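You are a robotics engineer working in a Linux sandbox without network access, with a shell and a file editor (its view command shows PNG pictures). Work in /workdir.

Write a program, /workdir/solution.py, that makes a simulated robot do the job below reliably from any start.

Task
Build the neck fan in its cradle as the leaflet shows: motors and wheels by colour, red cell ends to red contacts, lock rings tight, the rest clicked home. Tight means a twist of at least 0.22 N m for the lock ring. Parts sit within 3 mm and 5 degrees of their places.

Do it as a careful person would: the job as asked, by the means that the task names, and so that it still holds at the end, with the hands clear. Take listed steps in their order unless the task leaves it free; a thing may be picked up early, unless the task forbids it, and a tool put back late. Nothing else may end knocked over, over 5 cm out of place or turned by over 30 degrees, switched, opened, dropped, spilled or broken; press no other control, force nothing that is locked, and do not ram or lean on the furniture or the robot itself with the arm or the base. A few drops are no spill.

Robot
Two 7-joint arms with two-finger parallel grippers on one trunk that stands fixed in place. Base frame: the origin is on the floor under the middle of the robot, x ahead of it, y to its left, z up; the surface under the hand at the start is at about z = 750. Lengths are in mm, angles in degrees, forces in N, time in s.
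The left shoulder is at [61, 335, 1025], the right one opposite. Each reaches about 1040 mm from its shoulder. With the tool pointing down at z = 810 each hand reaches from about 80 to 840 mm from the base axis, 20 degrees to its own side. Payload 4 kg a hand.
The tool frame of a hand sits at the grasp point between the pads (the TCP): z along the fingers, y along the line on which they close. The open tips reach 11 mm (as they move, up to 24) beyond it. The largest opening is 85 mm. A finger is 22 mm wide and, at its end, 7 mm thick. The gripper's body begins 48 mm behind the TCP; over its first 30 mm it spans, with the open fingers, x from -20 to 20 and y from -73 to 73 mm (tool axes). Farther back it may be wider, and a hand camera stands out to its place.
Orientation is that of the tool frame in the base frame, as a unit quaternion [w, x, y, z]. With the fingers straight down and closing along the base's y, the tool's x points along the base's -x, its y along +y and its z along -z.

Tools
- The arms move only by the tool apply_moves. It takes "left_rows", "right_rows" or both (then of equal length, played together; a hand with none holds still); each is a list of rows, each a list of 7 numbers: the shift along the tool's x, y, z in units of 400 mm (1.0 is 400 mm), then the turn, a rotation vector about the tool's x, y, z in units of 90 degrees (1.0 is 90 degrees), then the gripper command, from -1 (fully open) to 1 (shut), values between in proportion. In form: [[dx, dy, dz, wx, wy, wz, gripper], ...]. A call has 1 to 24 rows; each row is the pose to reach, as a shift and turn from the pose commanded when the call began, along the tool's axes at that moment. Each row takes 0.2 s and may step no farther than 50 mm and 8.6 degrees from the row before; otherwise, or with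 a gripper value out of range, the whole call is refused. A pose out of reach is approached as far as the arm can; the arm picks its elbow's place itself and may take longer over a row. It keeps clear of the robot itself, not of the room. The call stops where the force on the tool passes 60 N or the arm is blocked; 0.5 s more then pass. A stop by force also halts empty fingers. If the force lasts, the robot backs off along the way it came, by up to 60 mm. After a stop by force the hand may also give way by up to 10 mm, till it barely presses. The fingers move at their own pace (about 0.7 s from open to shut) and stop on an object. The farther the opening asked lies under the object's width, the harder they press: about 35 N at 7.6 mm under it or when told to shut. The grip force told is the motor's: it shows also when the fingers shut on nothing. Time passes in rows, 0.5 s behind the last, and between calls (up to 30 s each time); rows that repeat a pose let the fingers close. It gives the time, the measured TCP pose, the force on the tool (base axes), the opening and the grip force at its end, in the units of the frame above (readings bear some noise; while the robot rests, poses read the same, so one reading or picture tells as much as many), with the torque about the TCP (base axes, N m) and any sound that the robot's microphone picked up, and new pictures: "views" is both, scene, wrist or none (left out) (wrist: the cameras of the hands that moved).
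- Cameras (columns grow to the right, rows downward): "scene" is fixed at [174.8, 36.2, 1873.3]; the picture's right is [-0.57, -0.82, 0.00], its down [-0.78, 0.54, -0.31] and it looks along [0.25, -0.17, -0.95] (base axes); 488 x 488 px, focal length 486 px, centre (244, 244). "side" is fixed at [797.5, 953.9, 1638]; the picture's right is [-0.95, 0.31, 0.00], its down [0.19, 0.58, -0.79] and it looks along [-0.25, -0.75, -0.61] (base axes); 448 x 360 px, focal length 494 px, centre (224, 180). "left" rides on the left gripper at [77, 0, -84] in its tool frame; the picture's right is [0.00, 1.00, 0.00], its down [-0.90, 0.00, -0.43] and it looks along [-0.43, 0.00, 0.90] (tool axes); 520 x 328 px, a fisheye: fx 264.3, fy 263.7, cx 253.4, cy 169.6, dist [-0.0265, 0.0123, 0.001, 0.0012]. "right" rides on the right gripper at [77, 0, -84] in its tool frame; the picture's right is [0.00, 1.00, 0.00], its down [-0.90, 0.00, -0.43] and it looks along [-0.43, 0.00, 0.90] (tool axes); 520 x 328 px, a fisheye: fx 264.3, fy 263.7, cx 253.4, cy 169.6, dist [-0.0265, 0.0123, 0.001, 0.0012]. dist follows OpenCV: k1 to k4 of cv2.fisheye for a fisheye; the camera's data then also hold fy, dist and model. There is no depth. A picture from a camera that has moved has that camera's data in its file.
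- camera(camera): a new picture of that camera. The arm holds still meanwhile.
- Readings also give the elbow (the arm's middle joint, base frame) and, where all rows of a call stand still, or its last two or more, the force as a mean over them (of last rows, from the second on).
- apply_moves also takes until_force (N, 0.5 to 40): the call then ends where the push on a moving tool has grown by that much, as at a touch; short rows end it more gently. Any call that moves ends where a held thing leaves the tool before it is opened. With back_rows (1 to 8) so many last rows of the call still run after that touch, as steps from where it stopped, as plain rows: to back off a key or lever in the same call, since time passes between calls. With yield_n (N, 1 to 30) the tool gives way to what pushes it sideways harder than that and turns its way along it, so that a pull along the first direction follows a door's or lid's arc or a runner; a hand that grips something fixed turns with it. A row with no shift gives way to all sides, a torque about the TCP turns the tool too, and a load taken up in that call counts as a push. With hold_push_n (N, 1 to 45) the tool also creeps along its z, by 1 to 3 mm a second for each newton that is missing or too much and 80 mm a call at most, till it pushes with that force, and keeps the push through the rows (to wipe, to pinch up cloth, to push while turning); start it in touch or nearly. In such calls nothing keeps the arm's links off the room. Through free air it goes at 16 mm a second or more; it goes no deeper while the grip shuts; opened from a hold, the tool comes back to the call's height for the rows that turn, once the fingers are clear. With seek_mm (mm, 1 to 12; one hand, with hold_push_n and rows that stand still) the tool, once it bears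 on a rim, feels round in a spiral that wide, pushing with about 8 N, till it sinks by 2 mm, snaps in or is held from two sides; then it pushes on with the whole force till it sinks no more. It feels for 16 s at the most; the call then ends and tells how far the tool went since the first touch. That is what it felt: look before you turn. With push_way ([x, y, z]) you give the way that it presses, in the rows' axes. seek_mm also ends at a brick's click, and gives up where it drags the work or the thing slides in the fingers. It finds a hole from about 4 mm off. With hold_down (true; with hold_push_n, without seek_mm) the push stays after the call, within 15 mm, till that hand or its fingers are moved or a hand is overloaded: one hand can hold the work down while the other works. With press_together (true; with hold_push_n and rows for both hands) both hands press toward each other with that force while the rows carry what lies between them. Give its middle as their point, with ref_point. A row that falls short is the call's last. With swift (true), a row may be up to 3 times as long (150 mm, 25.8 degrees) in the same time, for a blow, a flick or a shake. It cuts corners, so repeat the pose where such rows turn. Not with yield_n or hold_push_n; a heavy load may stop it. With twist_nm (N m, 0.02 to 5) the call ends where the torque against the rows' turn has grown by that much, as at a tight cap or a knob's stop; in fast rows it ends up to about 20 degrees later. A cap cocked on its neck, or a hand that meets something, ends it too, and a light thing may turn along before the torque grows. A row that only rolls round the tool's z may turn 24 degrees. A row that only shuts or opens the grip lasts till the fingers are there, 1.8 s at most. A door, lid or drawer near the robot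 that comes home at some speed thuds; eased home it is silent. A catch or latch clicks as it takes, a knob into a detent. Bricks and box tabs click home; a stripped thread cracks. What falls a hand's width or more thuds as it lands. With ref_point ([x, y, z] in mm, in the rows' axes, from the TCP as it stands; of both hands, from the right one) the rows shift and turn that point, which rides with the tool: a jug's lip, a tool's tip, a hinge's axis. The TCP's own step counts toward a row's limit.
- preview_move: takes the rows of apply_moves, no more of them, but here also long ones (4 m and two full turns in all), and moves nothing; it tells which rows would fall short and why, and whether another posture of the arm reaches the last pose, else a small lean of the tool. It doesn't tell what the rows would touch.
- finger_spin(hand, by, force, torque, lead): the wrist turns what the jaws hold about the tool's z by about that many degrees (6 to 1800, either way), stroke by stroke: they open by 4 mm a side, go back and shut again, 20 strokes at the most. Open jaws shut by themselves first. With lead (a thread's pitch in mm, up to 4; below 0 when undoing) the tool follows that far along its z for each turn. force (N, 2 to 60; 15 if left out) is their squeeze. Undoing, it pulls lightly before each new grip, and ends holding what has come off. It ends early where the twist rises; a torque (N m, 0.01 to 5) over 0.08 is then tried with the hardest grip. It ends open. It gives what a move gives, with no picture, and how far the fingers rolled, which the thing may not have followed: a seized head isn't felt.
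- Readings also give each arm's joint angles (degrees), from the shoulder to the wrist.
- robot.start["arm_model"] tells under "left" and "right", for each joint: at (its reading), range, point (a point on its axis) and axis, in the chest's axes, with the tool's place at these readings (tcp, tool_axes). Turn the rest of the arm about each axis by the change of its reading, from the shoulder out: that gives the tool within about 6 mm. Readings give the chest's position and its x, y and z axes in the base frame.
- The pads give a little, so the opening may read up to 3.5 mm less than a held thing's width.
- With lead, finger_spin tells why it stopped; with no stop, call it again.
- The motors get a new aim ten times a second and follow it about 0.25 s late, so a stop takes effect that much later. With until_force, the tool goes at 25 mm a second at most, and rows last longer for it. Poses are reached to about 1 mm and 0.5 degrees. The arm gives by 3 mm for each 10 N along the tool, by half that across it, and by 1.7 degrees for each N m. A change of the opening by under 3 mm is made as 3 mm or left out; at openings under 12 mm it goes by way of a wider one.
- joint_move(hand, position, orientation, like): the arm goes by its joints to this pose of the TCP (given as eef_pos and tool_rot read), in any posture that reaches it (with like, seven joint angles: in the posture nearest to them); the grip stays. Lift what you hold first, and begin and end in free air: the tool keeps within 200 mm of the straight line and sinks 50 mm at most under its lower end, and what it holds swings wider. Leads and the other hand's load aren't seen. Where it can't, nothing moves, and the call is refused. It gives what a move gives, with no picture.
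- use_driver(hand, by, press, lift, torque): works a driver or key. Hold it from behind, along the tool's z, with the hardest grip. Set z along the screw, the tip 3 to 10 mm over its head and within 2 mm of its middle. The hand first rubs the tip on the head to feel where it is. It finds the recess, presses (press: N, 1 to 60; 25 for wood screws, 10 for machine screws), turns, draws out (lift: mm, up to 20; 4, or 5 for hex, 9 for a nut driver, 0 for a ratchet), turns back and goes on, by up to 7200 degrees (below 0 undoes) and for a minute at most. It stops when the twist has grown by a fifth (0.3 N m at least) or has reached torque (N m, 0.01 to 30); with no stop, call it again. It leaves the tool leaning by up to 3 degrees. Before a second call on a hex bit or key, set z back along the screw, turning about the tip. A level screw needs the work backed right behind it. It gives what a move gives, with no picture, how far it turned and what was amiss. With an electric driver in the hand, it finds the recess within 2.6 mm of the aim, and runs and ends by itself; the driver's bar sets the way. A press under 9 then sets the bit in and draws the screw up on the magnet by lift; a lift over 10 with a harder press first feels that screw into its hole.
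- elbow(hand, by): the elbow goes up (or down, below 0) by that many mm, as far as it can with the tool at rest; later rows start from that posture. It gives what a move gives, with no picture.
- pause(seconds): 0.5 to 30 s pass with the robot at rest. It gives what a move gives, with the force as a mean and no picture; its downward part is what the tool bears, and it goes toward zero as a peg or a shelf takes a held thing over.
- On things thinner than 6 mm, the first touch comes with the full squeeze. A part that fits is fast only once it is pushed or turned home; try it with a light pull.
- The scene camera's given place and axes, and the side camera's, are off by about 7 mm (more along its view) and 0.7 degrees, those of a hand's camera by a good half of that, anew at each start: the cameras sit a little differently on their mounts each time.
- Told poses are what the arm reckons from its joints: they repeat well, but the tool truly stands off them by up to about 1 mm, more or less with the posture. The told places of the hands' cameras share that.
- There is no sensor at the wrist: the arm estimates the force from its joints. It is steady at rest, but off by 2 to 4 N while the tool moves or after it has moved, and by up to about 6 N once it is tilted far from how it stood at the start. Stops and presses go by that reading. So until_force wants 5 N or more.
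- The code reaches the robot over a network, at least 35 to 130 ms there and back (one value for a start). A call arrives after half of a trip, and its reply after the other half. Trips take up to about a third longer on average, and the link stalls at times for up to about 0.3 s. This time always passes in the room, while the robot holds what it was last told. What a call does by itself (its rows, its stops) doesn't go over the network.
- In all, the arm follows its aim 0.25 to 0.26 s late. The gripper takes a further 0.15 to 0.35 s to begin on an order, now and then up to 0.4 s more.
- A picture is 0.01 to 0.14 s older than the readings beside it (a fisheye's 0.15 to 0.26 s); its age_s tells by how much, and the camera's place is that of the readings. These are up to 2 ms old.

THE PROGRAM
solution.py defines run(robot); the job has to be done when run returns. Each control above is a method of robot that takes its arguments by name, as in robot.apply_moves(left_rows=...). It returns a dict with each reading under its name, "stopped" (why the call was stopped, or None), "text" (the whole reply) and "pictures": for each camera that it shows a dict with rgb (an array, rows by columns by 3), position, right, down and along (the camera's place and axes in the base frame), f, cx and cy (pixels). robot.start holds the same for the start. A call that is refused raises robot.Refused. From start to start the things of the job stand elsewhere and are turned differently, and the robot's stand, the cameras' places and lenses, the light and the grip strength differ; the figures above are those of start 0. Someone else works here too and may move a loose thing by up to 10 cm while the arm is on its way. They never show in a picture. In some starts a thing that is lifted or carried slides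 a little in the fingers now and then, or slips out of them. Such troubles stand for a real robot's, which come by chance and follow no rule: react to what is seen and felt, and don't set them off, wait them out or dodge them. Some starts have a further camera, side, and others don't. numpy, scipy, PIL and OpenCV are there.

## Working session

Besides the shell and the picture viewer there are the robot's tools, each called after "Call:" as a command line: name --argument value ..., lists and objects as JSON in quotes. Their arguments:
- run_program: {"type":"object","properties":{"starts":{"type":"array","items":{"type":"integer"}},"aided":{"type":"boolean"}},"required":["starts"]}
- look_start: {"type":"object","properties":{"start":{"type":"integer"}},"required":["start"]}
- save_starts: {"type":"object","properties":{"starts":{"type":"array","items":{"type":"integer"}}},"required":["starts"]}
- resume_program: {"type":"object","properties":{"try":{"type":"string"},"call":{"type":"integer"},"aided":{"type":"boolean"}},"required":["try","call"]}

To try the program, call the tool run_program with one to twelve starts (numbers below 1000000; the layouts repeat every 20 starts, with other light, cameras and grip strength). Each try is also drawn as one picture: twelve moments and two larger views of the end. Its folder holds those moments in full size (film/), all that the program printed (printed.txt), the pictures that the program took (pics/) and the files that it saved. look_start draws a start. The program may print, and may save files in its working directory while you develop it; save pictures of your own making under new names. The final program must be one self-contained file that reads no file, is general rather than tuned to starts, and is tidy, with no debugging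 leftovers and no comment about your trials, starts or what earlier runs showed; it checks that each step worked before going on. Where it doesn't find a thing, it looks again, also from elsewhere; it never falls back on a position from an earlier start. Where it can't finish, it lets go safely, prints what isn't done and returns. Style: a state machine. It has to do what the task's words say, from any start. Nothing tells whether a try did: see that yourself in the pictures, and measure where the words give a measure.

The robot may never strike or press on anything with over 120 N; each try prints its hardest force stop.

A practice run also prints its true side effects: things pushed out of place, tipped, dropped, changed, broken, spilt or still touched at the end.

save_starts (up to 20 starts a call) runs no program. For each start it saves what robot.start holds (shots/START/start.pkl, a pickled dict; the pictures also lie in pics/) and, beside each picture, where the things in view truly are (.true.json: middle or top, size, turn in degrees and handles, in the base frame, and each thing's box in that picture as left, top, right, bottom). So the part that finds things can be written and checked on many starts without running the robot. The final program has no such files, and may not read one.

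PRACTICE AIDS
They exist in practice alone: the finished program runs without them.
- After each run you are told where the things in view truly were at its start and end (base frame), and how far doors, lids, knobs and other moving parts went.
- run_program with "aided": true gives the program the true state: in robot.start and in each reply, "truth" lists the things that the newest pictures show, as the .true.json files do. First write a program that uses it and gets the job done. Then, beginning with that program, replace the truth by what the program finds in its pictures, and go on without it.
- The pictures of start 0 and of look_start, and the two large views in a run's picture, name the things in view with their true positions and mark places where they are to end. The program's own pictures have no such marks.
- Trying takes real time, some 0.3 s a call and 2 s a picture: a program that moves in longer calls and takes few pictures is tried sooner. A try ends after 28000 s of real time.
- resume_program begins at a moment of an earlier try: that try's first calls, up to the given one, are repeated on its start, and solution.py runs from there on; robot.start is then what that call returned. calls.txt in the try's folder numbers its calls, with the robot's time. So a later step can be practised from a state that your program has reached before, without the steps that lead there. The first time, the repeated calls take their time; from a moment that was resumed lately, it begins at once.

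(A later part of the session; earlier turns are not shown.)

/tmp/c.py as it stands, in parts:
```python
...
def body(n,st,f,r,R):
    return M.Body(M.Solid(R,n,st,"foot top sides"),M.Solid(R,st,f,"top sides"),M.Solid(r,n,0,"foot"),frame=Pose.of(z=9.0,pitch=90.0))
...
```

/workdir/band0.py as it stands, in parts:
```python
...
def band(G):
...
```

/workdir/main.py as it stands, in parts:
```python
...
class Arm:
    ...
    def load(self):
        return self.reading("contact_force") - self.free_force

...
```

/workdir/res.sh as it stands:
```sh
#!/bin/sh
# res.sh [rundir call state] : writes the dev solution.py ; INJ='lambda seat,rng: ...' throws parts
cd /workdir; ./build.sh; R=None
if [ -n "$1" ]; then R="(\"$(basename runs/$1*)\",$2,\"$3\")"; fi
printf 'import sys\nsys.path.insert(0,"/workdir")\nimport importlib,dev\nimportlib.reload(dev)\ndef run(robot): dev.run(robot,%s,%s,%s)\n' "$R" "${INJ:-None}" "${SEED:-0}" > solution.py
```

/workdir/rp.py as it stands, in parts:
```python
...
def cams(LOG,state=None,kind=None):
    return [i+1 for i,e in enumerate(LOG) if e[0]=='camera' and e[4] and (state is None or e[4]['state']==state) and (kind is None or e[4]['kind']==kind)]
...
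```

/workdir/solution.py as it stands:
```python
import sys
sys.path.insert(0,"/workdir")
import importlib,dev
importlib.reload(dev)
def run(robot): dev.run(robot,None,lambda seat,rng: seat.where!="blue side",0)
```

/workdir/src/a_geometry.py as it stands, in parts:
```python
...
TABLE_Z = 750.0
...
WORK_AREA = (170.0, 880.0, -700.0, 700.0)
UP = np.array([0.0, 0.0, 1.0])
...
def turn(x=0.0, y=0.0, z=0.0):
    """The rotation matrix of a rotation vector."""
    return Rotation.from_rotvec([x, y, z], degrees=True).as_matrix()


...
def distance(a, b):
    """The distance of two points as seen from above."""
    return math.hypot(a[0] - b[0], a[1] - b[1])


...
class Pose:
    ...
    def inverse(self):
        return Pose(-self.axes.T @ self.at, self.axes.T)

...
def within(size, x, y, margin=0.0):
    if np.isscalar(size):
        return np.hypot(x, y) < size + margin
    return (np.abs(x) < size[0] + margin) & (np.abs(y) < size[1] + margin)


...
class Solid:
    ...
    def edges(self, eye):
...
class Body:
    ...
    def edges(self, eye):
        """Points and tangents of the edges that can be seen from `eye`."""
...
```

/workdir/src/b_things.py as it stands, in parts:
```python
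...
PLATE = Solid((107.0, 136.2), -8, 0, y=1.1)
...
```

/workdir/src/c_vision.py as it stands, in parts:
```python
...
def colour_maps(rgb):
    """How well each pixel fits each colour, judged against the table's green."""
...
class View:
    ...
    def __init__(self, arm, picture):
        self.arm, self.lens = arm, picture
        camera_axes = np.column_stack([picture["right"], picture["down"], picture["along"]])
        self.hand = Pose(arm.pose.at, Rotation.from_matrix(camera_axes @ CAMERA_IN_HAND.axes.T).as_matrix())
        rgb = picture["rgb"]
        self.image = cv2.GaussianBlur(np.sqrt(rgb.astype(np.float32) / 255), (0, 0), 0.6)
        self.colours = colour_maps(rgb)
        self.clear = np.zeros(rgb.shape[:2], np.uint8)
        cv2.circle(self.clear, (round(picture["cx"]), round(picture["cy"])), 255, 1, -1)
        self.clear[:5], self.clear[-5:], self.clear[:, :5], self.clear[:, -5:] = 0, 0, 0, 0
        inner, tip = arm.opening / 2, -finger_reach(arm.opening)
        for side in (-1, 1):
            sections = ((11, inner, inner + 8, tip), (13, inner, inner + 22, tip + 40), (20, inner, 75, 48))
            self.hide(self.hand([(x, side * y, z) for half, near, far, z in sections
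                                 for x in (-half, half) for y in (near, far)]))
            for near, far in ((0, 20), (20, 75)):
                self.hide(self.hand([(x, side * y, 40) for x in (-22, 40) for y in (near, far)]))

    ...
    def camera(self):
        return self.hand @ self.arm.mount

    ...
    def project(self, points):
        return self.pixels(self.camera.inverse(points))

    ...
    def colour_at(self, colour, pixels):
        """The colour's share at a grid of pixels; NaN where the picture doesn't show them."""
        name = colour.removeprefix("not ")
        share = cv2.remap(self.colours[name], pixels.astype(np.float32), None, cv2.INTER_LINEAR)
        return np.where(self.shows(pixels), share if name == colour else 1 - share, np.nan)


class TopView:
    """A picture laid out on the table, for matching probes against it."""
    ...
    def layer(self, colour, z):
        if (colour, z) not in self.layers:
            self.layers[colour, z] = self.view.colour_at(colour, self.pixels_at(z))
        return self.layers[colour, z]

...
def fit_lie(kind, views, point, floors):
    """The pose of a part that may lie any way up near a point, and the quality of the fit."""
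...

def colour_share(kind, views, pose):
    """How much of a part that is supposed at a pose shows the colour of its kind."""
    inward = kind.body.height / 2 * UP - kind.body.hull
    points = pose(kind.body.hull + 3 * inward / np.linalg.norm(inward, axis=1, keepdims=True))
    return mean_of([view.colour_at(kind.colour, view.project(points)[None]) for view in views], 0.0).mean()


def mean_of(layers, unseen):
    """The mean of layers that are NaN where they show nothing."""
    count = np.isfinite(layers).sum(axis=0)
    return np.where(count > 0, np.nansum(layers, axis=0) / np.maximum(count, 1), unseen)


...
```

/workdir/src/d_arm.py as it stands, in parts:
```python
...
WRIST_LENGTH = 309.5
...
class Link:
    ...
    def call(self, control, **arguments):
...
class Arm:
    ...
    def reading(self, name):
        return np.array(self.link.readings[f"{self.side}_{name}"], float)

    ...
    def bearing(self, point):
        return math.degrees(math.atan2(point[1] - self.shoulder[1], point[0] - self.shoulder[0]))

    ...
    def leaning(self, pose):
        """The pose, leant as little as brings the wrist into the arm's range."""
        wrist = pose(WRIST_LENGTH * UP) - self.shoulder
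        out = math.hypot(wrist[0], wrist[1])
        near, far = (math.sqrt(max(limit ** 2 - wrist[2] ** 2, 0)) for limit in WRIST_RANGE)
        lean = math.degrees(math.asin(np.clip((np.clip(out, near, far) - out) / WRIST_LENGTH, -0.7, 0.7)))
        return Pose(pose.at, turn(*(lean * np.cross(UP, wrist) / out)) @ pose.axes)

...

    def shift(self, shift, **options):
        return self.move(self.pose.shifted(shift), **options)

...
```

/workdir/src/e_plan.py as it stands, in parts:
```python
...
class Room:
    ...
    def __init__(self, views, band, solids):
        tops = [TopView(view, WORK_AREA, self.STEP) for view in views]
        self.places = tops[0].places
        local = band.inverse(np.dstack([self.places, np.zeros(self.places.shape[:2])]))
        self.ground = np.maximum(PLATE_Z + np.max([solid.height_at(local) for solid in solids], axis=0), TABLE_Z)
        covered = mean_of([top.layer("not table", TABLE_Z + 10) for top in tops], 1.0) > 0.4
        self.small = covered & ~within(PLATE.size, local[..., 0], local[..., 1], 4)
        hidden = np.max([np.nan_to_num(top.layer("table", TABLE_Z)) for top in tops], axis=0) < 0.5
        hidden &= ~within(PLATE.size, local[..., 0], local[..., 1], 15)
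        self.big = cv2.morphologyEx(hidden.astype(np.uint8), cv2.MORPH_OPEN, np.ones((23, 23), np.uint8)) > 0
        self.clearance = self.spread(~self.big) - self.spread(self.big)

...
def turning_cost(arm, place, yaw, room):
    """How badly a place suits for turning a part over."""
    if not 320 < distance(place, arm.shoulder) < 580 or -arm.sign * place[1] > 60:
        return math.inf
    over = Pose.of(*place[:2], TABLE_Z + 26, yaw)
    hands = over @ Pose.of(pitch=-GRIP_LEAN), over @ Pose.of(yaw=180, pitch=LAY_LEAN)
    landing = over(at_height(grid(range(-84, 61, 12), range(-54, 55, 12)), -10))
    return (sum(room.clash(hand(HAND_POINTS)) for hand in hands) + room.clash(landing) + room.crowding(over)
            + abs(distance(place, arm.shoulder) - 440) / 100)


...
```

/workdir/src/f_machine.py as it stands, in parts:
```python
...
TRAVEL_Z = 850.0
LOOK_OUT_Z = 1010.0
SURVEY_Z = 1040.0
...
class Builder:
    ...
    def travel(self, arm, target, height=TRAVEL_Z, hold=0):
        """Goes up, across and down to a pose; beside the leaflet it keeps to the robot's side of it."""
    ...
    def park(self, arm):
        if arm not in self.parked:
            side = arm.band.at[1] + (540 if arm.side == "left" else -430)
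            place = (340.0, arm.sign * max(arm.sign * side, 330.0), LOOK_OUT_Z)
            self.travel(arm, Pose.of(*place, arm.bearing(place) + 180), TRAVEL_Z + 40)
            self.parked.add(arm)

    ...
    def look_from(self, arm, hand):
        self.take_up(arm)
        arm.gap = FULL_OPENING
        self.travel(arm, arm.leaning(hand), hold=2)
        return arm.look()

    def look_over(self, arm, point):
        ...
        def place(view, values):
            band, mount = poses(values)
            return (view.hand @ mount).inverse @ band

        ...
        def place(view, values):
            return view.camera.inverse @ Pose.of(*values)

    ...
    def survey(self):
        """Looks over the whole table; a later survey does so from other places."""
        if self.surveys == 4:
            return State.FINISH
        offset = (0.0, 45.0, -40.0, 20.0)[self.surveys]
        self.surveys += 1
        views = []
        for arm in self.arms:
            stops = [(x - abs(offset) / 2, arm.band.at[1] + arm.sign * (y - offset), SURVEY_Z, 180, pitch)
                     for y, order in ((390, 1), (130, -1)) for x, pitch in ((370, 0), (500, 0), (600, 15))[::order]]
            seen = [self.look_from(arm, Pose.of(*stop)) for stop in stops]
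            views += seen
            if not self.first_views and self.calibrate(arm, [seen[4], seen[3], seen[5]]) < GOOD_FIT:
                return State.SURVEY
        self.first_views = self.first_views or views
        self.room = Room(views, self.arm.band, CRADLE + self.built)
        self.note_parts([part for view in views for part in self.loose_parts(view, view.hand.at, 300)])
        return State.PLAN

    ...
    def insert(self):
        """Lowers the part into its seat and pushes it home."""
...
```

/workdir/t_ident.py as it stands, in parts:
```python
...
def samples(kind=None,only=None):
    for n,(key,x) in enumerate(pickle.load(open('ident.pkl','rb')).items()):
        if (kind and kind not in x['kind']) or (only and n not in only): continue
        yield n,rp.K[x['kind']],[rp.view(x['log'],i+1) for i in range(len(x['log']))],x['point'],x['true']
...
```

```bash
cd /workdir; python summ.py 028 | cut -c1-170 | head -70
```

```text
## 028_start32 Not done: intake grille (red side), lock ring (red side), lock ring (blue side), cell (red cpu 116.57
 = red motor (red side) right cost 0.49 from [309, -63, 750, -0]
    ! THROW at [381.0, -91.0] pitch -50
    hunt #62 t=92
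    identify #88 t=122
    identify #95 t=137
    identify #103 t=152
    identify #109 t=164
    survey #109 t=164
 = red wheel (red side) right cost 0.49 from [411, -219, 750, -0]
    ! THROW at [458.0, -157.0] pitch -50
    hunt #208 t=280
    identify #234 t=308
    rescue #240 t=317
    hunt #255 t=344
    identify #282 t=373
    rescue #288 t=383
    hunt #303 t=414
    identify #330 t=443
    rescue #336 t=453
    hunt #350 t=487
    identify #377 t=516
 = red wheel (red side) right cost 0.49 from [453, -504, 750, 0]
    #391 stopped in row 2 (right hand): the held thing left the tool; the commanded pose is now the measured one
    hunt #392 t=543
    identify #419 t=571
 = red wheel (red side) right cost 0.49 from [457, -505, 750, 1]
    held fit moved [-0.4, -0.03, 0.0] q 0.75 TRUE moved [-1.6, -0.4, 0.3] tilt 1
 = intake grille (red side) right cost 0.49 from [337, 33, 750, -0]
    ! THROW at [407.0, -44.0] pitch 70
    #500 heard: thud
    hunt #502 t=673
    identify #528 t=704
    #530 left hand out of reach, approached as far as the arm can: row 16 (row 16: joint 1 at its end (1 is at the shou
    #532 left hand out of reach, approached as far as the arm can: row 1 (row 1: joint 1 at its end (1 is at the should
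    #534 left hand out of reach, approached as far as the arm can: row 1 (row 1: joint 1 at its end (1 is at the should
    identify #535 t=713
    identify #543 t=732
    survey #543 t=732
 = intake grille (red side) left cost 4.40 from [458, 438, 750, -0]
    search #596 t=807
    hunt #599 t=810
    identify #624 t=836
    identify #631 t=848
    survey #631 t=848
    survey #656 t=880
```

```bash
cd /workdir; for d in runs/021* runs/022* runs/02[5-8]*; do echo $d $(stat -c %y $d/solution.py | cut -c12-19) $(stat -c %y $d/trace.txt | cut -c12-19) $(stat -c %y $d/film.png | cut -c12-19); done; grep -A400 'THROW' runs/028_start32/trace.txt | grep 'lie at\|leads\|way\|pinch\|THROW\|parts' | cut -c1-220
```

```text
runs/021_start23 01:54:44 02:13:13 00:00:00
runs/021_start25 01:54:21 02:09:23 00:00:00
runs/021_start26 01:54:22 02:14:42 00:00:00
runs/021_start27 01:54:20 02:14:37 00:00:00
runs/021_start28 01:54:44 02:08:34 00:00:00
runs/021_start29 01:54:22 02:14:56 00:00:00
runs/022_start30 02:18:50 02:33:13 00:00:00
runs/022_start31 02:18:20 02:41:01 00:00:00
runs/022_start32 02:18:21 02:40:53 00:00:00
runs/022_start33 02:18:49 02:40:48 00:00:00
runs/022_start34 02:18:21 02:41:12 00:00:00
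runs/022_start35 02:18:49 02:27:45 00:00:00
runs/022_start36 02:18:21 02:41:32 00:00:00
runs/022_start37 02:18:51 02:40:00 00:00:00
runs/025_start30 03:10:13 03:21:22 00:00:00
runs/026_start23 03:27:26 03:42:52 00:00:00
runs/027_start26 03:50:43 04:00:09 00:00:00
runs/027_start32 03:50:42 04:06:09 00:00:00
runs/027_start37 03:50:42 04:06:35 00:00:00
runs/028_start32 04:21:17 04:49:18 00:00:00
   ! THROW at [381.0, -91.0] pitch -50
  leads [[387.0, -89.0], [382.0, -91.0], [308.0, -66.0]]
  lie at [387.0, -89.0] 3 floors [750.0] -> [386.7, -89.3, 761.3] tilt 2 q 0.72 col 0.10 TRUE [386.0, -89.0, 761.0] y29.0 t0 z[750.0, 771.0]
  lie at [382.0, -91.0] 3 floors [750.0] -> [386.1, -89.1, 761.7] tilt 2 q 0.70 col 0.11 TRUE [386.0, -89.0, 761.0] y29.0 t0 z[750.0, 771.0]
  lie at [308.0, -66.0] 3 floors [750.0] -> [310.0, -50.0, 760.3] tilt 180 q 0.00 col 0.00 TRUE [386.0, -89.0, 761.0] y29.0 t0 z[750.0, 771.0]
  parts red motor 388,-87 0.98 | blue motor 477,164 0.98 | red wheel 411,-219 1.00 | blue wheel 381,176 1.00 | intake grille 665,-244 1.00 | intake grille 337,33 1.00 | lock ring 599,345 1.00 | lock ring 595,-336 1.00 | 
   ! THROW at [458.0, -157.0] pitch -50
  leads [[238.0, -283.0], [458.0, -157.0], [411.0, -217.0]]
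  lie at [238.0, -283.0] 3 floors [750.0] -> [242.3, -279.9, 764.7] tilt 129 q 0.75 col 1.00 TRUE [243.0, -279.0, 765.0] y101.0 t131 z[737.0, 793.0]
  pinch True width 40.97 opening 41.20
  way right cost 8.04 grip [242.0, -282.0, 785.0, -145.0, -11.0] release [458.0, -520.0, 750.0, -116.0, -0.0] tilt 0
  leads [[463.0, -487.0], [458.0, -520.0], [242.0, -280.0]]
  lie at [463.0, -487.0] 3 floors [750.0] -> [464.5, -490.0, 764.1] tilt 133 q 0.74 col 1.00 TRUE [465.0, -490.0, 765.0] y119.0 t132 z[739.0, 790.0]
  pinch True width 40.98 opening 40.80
  way right cost 8.52 grip [463.0, -485.0, 785.0, 103.0, -0.0] release [458.0, -502.0, 750.0, -113.0, -0.0] tilt 0
  leads [[457.0, -500.0], [458.0, -502.0], [464.0, -490.0]]
  lie at [457.0, -500.0] 3 floors [750.0] -> [459.3, -497.1, 764.7] tilt 130 q 0.79 col 1.00 TRUE [460.0, -497.0, 765.0] y-97.0 t132 z[739.0, 790.0]
  pinch True width 40.98 opening 40.40
  way right cost 0.07 grip [463.0, -489.0, 779.0, -114.0, -52.0] release [463.0, -489.0, 750.0, 66.0, 62.0] tilt 62
  leads [[455.0, -504.0], [463.0, -489.0], [459.0, -497.0]]
  lie at [455.0, -504.0] 3 floors [750.0] -> [453.3, -504.6, 761.9] tilt 1 q 0.78 col 1.00 TRUE [454.0, -505.0, 761.0] y-116.0 t0 z[750.0, 772.0]
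  leads [[460.0, -504.0], [453.0, -504.0], [453.0, -505.0]]
  lie at [460.0, -504.0] 3 floors [750.0] -> [457.4, -505.2, 761.6] tilt 1 q 0.78 col 1.00 TRUE [458.0, -505.0, 761.0] y-110.0 t0 z[750.0, 772.0]
   ! THROW at [407.0, -44.0] pitch 70
  leads [[408.0, -44.0], [337.0, 33.0]]
  lie at [408.0, -44.0] 3 floors [750.0] -> [430.1, -57.4, 770.6] tilt 99 q 0.52 col 0.03 TRUE [667.0, -244.0, 759.0] y-118.0 t0 z[750.0, 768.0]
  lie at [337.0, 33.0] 3 floors [750.0] -> [337.8, 37.5, 772.9] tilt 109 q 0.01 col 0.00 TRUE [667.0, -244.0, 759.0] y-118.0 t0 z[750.0, 768.0]
  parts intake grille 666,-244 1.00 | intake grille 458,438 0.37 | lock ring 598,344 1.00 | lock ring 595,-336 1.00 | cell 618,196 1.00 | cell 559,-237 1.00 | arm cover 485,453 1.00 | arm cover 383,-141 1.00 | switch boa
  leads [[458.0, 438.0]]
  lie at [458.0, 438.0] 3 floors [750.0] -> [467.3, 439.2, 776.6] tilt 68 q 0.38 col 0.86 TRUE [618.0, -125.0, 792.0] y-43.0 t0 z[783.0, 801.0]
  parts lock ring 598,344 1.00 | lock ring 595,-337 1.00 | cell 617,198 1.00 | cell 560,-236 1.00 | arm cover 485,455 1.00 | arm cover 384,-140 1.00 | switch board 421,316 0.99 | switch cover 364,-404 1.00
  parts lock ring 598,344 1.00 | lock ring 595,-337 1.00 | cell 617,198 1.00 | cell 560,-236 1.00 | arm cover 485,455 1.00 | arm cover 384,-140 1.00 | switch board 421,316 0.99 | switch cover 364,-404 1.00
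```

```bash
cd /workdir; python - <<'E'
import pickle,glob,numpy as np
s,L=pickle.load(open('runs/028_start32/log.pkl','rb'))
for i in range(527,536):
    r=L[i-1][3]; print(i,L[i-1][0][:6],r['left_eef_pos'],r['left_joint angles'],r['left_elbow'])
print([l[:300] for l in L[529][2]['text'].split('\n') if 'reach' in l])
E_=np.array([[i+1,*e[3]['right_elbow'],*e[3]['right_eef_pos']] for i,e in enumerate(L)]); print(E_[np.argsort(E_[:,2])[:60:10]].round())
print({k:[j['range'] for j in v['joints']] if 'joints' in v else v for k,v in s['arm_model'].items() if k=='left'})
for d in sorted(glob.glob('runs/022*')):
    s,L=pickle.load(open(d+'/log.pkl','rb')); E_=np.array([[*e[3]['right_elbow'],*e[3]['right_eef_pos']] for e in L]); b=[e[4]['band'][0][1] for e in L if e[4]][-1]; print(d[-7:],round(b),E_[E_[:,1].argmin()].round())
E
```

```text
527 apply_ [341.0, 509.4, 1007.8] [92.4, -57.6, 63.7, 108.7, 50.0, 100.3, -65.5] [83.9, 681.0, 1254.9]
528 camera [341.0, 509.4, 1007.8] [92.4, -57.6, 63.7, 108.7, 50.0, 100.3, -65.5] [83.9, 681.0, 1254.9]
529 apply_ [341.1, 509.4, 1007.8] [92.4, -57.6, 63.7, 108.7, 50.0, 100.3, -65.5] [83.9, 681.0, 1254.9]
530 apply_ [397.2, 38.3, 880.4] [175.2, -61.2, 93.5, 102.3, 62.2, 81.0, -7.7] [425.0, 348.1, 1233.0]
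531 camera [397.2, 38.3, 880.4] [175.2, -61.2, 93.5, 102.3, 62.2, 81.0, -7.7] [425.0, 348.1, 1233.0]
532 apply_ [398.8, 36.1, 880.2] [175.5, -61.1, 93.9, 101.9, 62.0, 80.9, -8.7] [425.0, 347.0, 1234.1]
533 camera [398.8, 36.1, 880.2] [175.5, -61.1, 93.9, 101.9, 62.0, 80.9, -8.7] [425.0, 347.0, 1234.1]
534 apply_ [400.1, 35.6, 880.3] [175.5, -60.8, 94.2, 101.9, 62.1, 80.5, -10.2] [423.9, 346.1, 1236.0]
535 camera [400.1, 35.6, 880.3] [175.5, -60.8, 94.2, 101.9, 62.1, 80.5, -10.2] [423.9, 346.1, 1236.0]
['left hand out of reach, approached as far as the arm can: row 16 (row 16: joint 1 at its end (1 is at the shoulder); short by 20.0 mm and 5.0 degrees)']
[[  89.   65. -608. 1341.  340. -460. 1010.]
 [ 118.   64. -608. 1341.  342. -459. 1011.]
 [  92.   65. -607. 1341.  340. -460. 1011.]
 [  82.  241. -569. 1321.  601. -429. 1040.]
 [  72.   48. -558. 1379.  340. -459. 1011.]
 [  63.   47. -557. 1379.  340. -458. 1011.]]
{'left': {'at': [2.51, 14.02, -26.2, 88.98, 6.31, 78.36, 150.7], 'range': [[-175.0, 175.0], [-126.0, 126.0], [-175.0, 175.0], [2.0, 145.0], [-175.0, 175.0], [-117.0, 117.0], [-175.0, 175.0]], 'point': [[60.0, 330.0, -128.4], [60.2, 335.4, 0.0], [111.5, 339.5, 204.1], [159.4, 331.7, 408.9], [334.5, 226.2, 367.9], [425.0, 175.2, 346.7], [425.2, 175.0, 179.2]], 'axis': [[0.0, 0.0, -1.0], [0.0438, 0.999, 0.0], [0.2421, -0.0106, 0.9702], [0.4673, 0.8776, -0.107], [0.8545, -0.4794, -0.2001], [0.4894, 0.8721, 0.0006], [0.0018, -0.0003, -1.0]], 'slides': [False, False, False, False, False, False, False], 'tcp': [425.4, 175.0, 37.2], 'tool_axes': [[-1.0, 0.0, -0.0018], [0.0, 1.0, -0.0003], [0.0018, -0.0003, -1.0]]}}
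start30 -29 [ 214. -398. 1410.  600. -413. 1040.]
start31 -29 [ 230. -462. 1387.  426. -366.  850.]
start32 -29 [ 211. -422. 1407.  600. -428. 1040.]
start33 -29 [ 212. -436. 1403.  600. -424. 1040.]
start34 -79 [ 288. -520. 1323.  499. -532.  781.]
start35 -30 [ 323. -502. 1305.  554. -530.  782.]
start36 70 [ 351. -348. 1328.  563. -358.  789.]
start37 -79 [ 318. -448. 1335.  574. -501.  850.]
```

```bash
cd /workdir; cat > swiv.py <<'E'
import pickle,glob,sys,numpy as np
from scipy.spatial.transform import Rotation as R
def swivel(rd,side):
    S=np.array([60,330*(1 if side=='left' else -1),1025.]); z=R.from_quat(np.roll(rd[side+'_tool_rot'],-1)).as_matrix()[:,2]; W=np.array(rd[side+'_eef_pos'])-309.5*z-S; E=np.array(rd[side+'_elbow'])-S
    n=W/np.linalg.norm(W); u=np.array([0,0,1.])-n[2]*n; u/=np.linalg.norm(u); return np.degrees(np.arctan2(E@np.cross(u,n),E@u))
if __name__=='__main__':
  for p in sys.argv[1:]:
    for d in sorted(glob.glob(f'/workdir/runs/{p}*')):
        s,L=pickle.load(open(d+'/log.pkl','rb'))
        for side in ('left','right'):
            o=[f"{i+1}:{swivel(e[3],side):.0f}/{e[3][side+'_joint angles'][1]:.0f}" for i,e in enumerate(L) if e[0]=='camera' and e[1]['camera']==side]
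            print(d[-11:],side,' '.join(o[:60]))
E
python swiv.py 028 022_start33 | cut -c1-800
```

```text
028_start32 left 5:1/2 7:2/19 9:2/22 11:2/29 13:4/27 15:3/12 17:11/49 19:19/50 21:26/52 23:2/49 25:-4/48 65:1/1 67:-2/18 69:-2/22 71:-2/29 73:0/27 75:1/12 91:10/41 93:-1/40 95:-11/41 113:3/-3 115:-13/18 117:-14/20 119:-20/32 121:-17/29 123:-9/14 211:-0/0 213:-24/24 215:-26/27 217:-33/36 219:-30/32 221:-18/16 259:10/-8 261:35/-31 263:36/-34 265:37/-39 267:40/-38 269:28/-23 307:36/-25 309:44/-36 311:45/-38 313:43/-41 315:44/-40 317:34/-27 354:48/-33 356:52/-40 358:52/-42 360:49/-44 362:51/-43 364:41/-32 396:60/-41 398:62/-46 400:62/-47 402:56/-47 404:57/-46 406:50/-37 505:72/-48 507:73/-53 509:74/-54 511:65/-52
028_start32 right 29:-3/4 31:-13/23 33:-14/25 35:-15/28 37:-16/25 39:-7/8 41:-26/48 43:-17/46 45:-10/45 47:-34/51 49:-41/53 51:-17/26 53:-19/34 78:-54/37 80:-57/44 82:-58/46 84:-51/44 86:-52/42 88:-43/31 99:-42/44 101:-56/53 103:-69/62 105:-41/41 107:-56/52 109:-70/62 126:-59/40 128:-61/45 130:-62/47 132:-55/45 134:-58/45 136:-49/35 138:-75/65 140:-75/71 146:-70/67 166:-70/71 168:-71/76 174:-73/72 197:-60/54 199:-59/59 224:1/3 226:13/22 228:13/24 230:14/27 232:13/24 234:3/6 236:4/8 238:3/8 240:1/8 272:1/3 274:9/21 276:9/24 278:9/26 280:8/22 282:1/7 284:20/33 286:10/30 288:1/30 320:-1/3 322:1/20 324:1/23
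022_start33 left 5:1/2 7:3/19 9:4/22 11:5/30 13:6/27 15:4/12 17:15/50 19:22/51 21:29/53 23:6/49 25:-1/48 231:-1/38 233:-2/47 239:-3/53 256:9/44 258:10/55 265:13/46 308:-1/31 310:-1/41 316:12/46 376:-5/17 378:-7/28 384:-2/43
022_start33 right 29:-4/5 31:-16/23 33:-19/27 35:-19/29 37:-18/26 39:-9/10 41:-29/49 43:-21/47 45:-13/45 47:-38/52 49:-44/55 51:-16/25 53:-17/32 59:-27/43 81:-25/37 83:-25/44 89:-35/56 112:-17/26 114:-18/34 120:-26/41 136:-30/51 138:-32/59 144:-33/55 162:-11/19 164:-11/29 170:-24/41 186:-26/43 188:-27/50 194:-32/54 206:-17/40 208:-18/48 214:-31/55 283:8/37 285:10/46 292:-22/56 341:-15/44 343:-16/55 350:-18/55 403:3/21 405:4/32 411:-3/55
```

```bash
cd /workdir
python - <<'E'
def sub(f,a,b,n=1):
    s=open(f).read(); assert s.count(a)>=1,(f,a); open(f,'w').write(s.replace(a,b,n))
A,B,C,D,E_,F=['src/'+n for n in 'a_geometry.py b_things.py c_vision.py d_arm.py e_plan.py f_machine.py'.split()]
sub(C,'self.colours = colour_maps(rgb)','self.colours = {name: np.uint8(255 * share) for name, share in colour_maps(rgb).items()}')
sub(C,'pixels.astype(np.float32), None, cv2.INTER_LINEAR)\n        return np.where(self.shows','pixels.astype(np.float32), None, cv2.INTER_LINEAR) / np.float32(255)\n        return np.where(self.shows')
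s=open(C).read(); i=s.index('def colour_share'); j=s.index('def mean_of')
s=s[:i]+'''def colour_share(kind, views, pose):
    """How much of a part that is supposed at a pose shows the colour of its kind, just inside its edges."""
    shares = []
    for view in views:
        points, _ = kind.body.edges(pose.inverse(view.camera.at))
        inward = kind.body.height / 2 * UP - points
        points = points + 1.5 * inward / np.linalg.norm(inward, axis=1, keepdims=True)
        shares += list(view.colour_at(kind.colour, view.project(pose(points))[None])[0])
    return float(mean_of(np.array(shares), 0.0))


'''+s[j:]; open(C,'w').write(s)
sub(E_,'''        tops = [TopView(view, WORK_AREA, self.STEP) for view in views]
        self.places = tops[0].places
''','''        covered, bare = [], []
        for view in views:
            top = TopView(view, WORK_AREA, self.STEP)
            covered.append(top.layer("not table", TABLE_Z + 10))
            bare.append(np.nan_to_num(top.layer("table", TABLE_Z)))
        self.places = top.places
''')
sub(E_,'''        covered = mean_of([top.layer("not table", TABLE_Z + 10) for top in tops], 1.0) > 0.4
        self.small = covered & ~within(PLATE.size, local[..., 0], local[..., 1], 4)
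        hidden = np.max([np.nan_to_num(top.layer("table", TABLE_Z)) for top in tops], axis=0) < 0.5
        hidden &= ~within(PLATE.size, local[..., 0], local[..., 1], 15)
''','''        self.small = (mean_of(covered, 1.0) > 0.4) & ~within(PLATE.size, local[..., 0], local[..., 1], 4)
        hidden = (np.max(bare, axis=0) < 0.5) & ~within(PLATE.size, local[..., 0], local[..., 1], 15)
''')
sub(D,'''    def shift(self, shift, **options):''','''    def raise_elbow(self):
        """The elbow creeps sideways over many moves, where it could meet a wall."""
        wrist = self.pose(WRIST_LENGTH * UP)
        aside = turn(z=self.bearing(wrist) + 90)[:, 0]
        if abs((self.reading("elbow") - self.shoulder) @ aside) > 90:
            self.link.call("elbow", hand=self.side, by=250)

    def shift(self, shift, **options):''')
sub(F,'''        self.travel(arm, arm.leaning(hand), hold=2)
''','''        self.travel(arm, arm.leaning(hand), hold=2)
        arm.raise_elbow()
''')
sub(F,'place = (340.0, arm.sign * max(arm.sign * side, 330.0), LOOK_OUT_Z)','place = (390.0, arm.sign * max(arm.sign * side, 330.0), PARK_Z)')
sub(F,'LOOK_OUT_Z = 1010.0','PARK_Z = 980.0')
sub(F,'((370, 0), (500, 0), (600, 15))','((400, 0), (500, 0), (600, 15))')
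sub(F,'(x - abs(offset) / 2, arm','(x + offset / 4, arm')
sub(E_,'''if not 320 < distance(place, arm.shoulder) < 580 or -arm.sign * place[1] > 60:''','''if not 320 < distance(place, arm.shoulder) < 580 or not -60 < arm.sign * place[1] < 430:''')
E
./build.sh; cat > /tmp/t5.py <<'E'
import sys,time,pickle; sys.path.insert(0,'/workdir')
import numpy as np,t_ident,rp,main as M
from multiprocessing import Pool
def job(n):
    (n,k,V,p,t),=t_ident.samples(only=[n]) if n else [next(t_ident.samples())]; out=[]
    on=M.within(M.PLATE.size,*V[0].arm.band.inverse((*p,0))[:2],20); fl=[750,758,772] if on else [750]
    pose,q=M.fit_lie(k,V,p,fl); out.append(f"{n} {k.name[:10]} {q:.2f}/{M.colour_share(k,V,pose):.2f}")
    if n in (0,3,4,7,8,12,15,20,25,28,32,16):
        for o in (M.GRILLE,M.RING,M.ARM_COVER,M.SWITCH_COVER,M.BOARD,M.BLUE_MOTOR,M.RED_MOTOR,M.BLUE_WHEEL):
            if o is not k and (o.colour==k.colour or on or o is M.BOARD):
                pose,q=M.fit_lie(o,V,p,fl[:2]); c=M.colour_share(o,V,pose)
                if q>.42 and c>.1: out.append(f"[{o.name[:10]} {q:.2f}/{c:.2f}]")
    return ' '.join(out)
if __name__=='__main__':
    with Pool(2) as P: print(' | '.join(P.map(job,range(38),1)))
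    s,L=rp.load(28); V=[rp.view(L,i) for i in rp.cams(L,'identify')[:3]]; pose,q=M.fit_lie(M.RED_MOTOR,V,np.array([387.,-89]),[750]); print(q,M.colour_share(M.RED_MOTOR,V,pose))
E
OMP_NUM_THREADS=1 timeout 560 python /tmp/t5.py
```

```text
0 intake gri 0.84/0.98 [switch boa 0.63/0.25] | 1 switch boa 0.74/0.96 | 2 arm cover 0.79/0.96 | 3 arm cover 0.86/0.96 [intake gri 0.48/0.93] [lock ring 0.60/0.97] [switch cov 0.73/0.99] | 4 lock ring 0.72/0.75 [intake gri 0.45/0.62] | 5 red motor 0.63/0.67 | 6 blue wheel 0.92/1.00 | 7 switch cov 0.99/0.92 [arm cover 0.71/0.65] [switch boa 0.43/0.15] | 8 red wheel 0.82/1.00 [red motor 0.43/1.00] | 9 blue motor 0.59/0.68 | 10 intake gri 0.80/1.00 | 11 lock ring 0.89/0.62 | 12 cell 0.88/0.75 [switch boa 0.57/0.16] | 13 red wheel 0.79/1.00 | 14 red motor 0.59/0.66 | 15 arm cover 0.95/1.00 [switch cov 0.86/1.00] | 16 cell 0.69/0.56 | 17 lock ring 0.65/0.93 | 18 cell 0.82/0.72 | 19 blue motor 0.57/0.62 | 20 switch cov 0.89/1.00 [arm cover 0.63/0.71] | 21 blue wheel 0.90/1.00 | 22 lock ring 0.75/0.79 | 23 intake gri 0.84/1.00 | 24 switch boa 0.89/0.89 | 25 intake gri 0.78/0.98 [switch cov 0.44/0.68] [switch boa 0.58/0.31] | 26 lock ring 0.77/0.77 | 27 arm cover 0.87/0.99 | 28 blue motor 0.80/0.61 [switch boa 0.51/0.66] | 29 red wheel 0.86/1.00 | 30 switch cov 0.98/0.99 | 31 lock ring 0.86/0.64 | 32 intake gri 0.72/1.00 [switch cov 0.45/0.92] [switch boa 0.53/0.13] | 33 cell 0.83/0.78 | 34 switch boa 0.87/0.89 | 35 blue wheel 0.78/1.00 | 36 arm cover 0.91/1.00 | 37 red motor 0.65/0.61
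0.7158835853053788 0.28482972529896516
```

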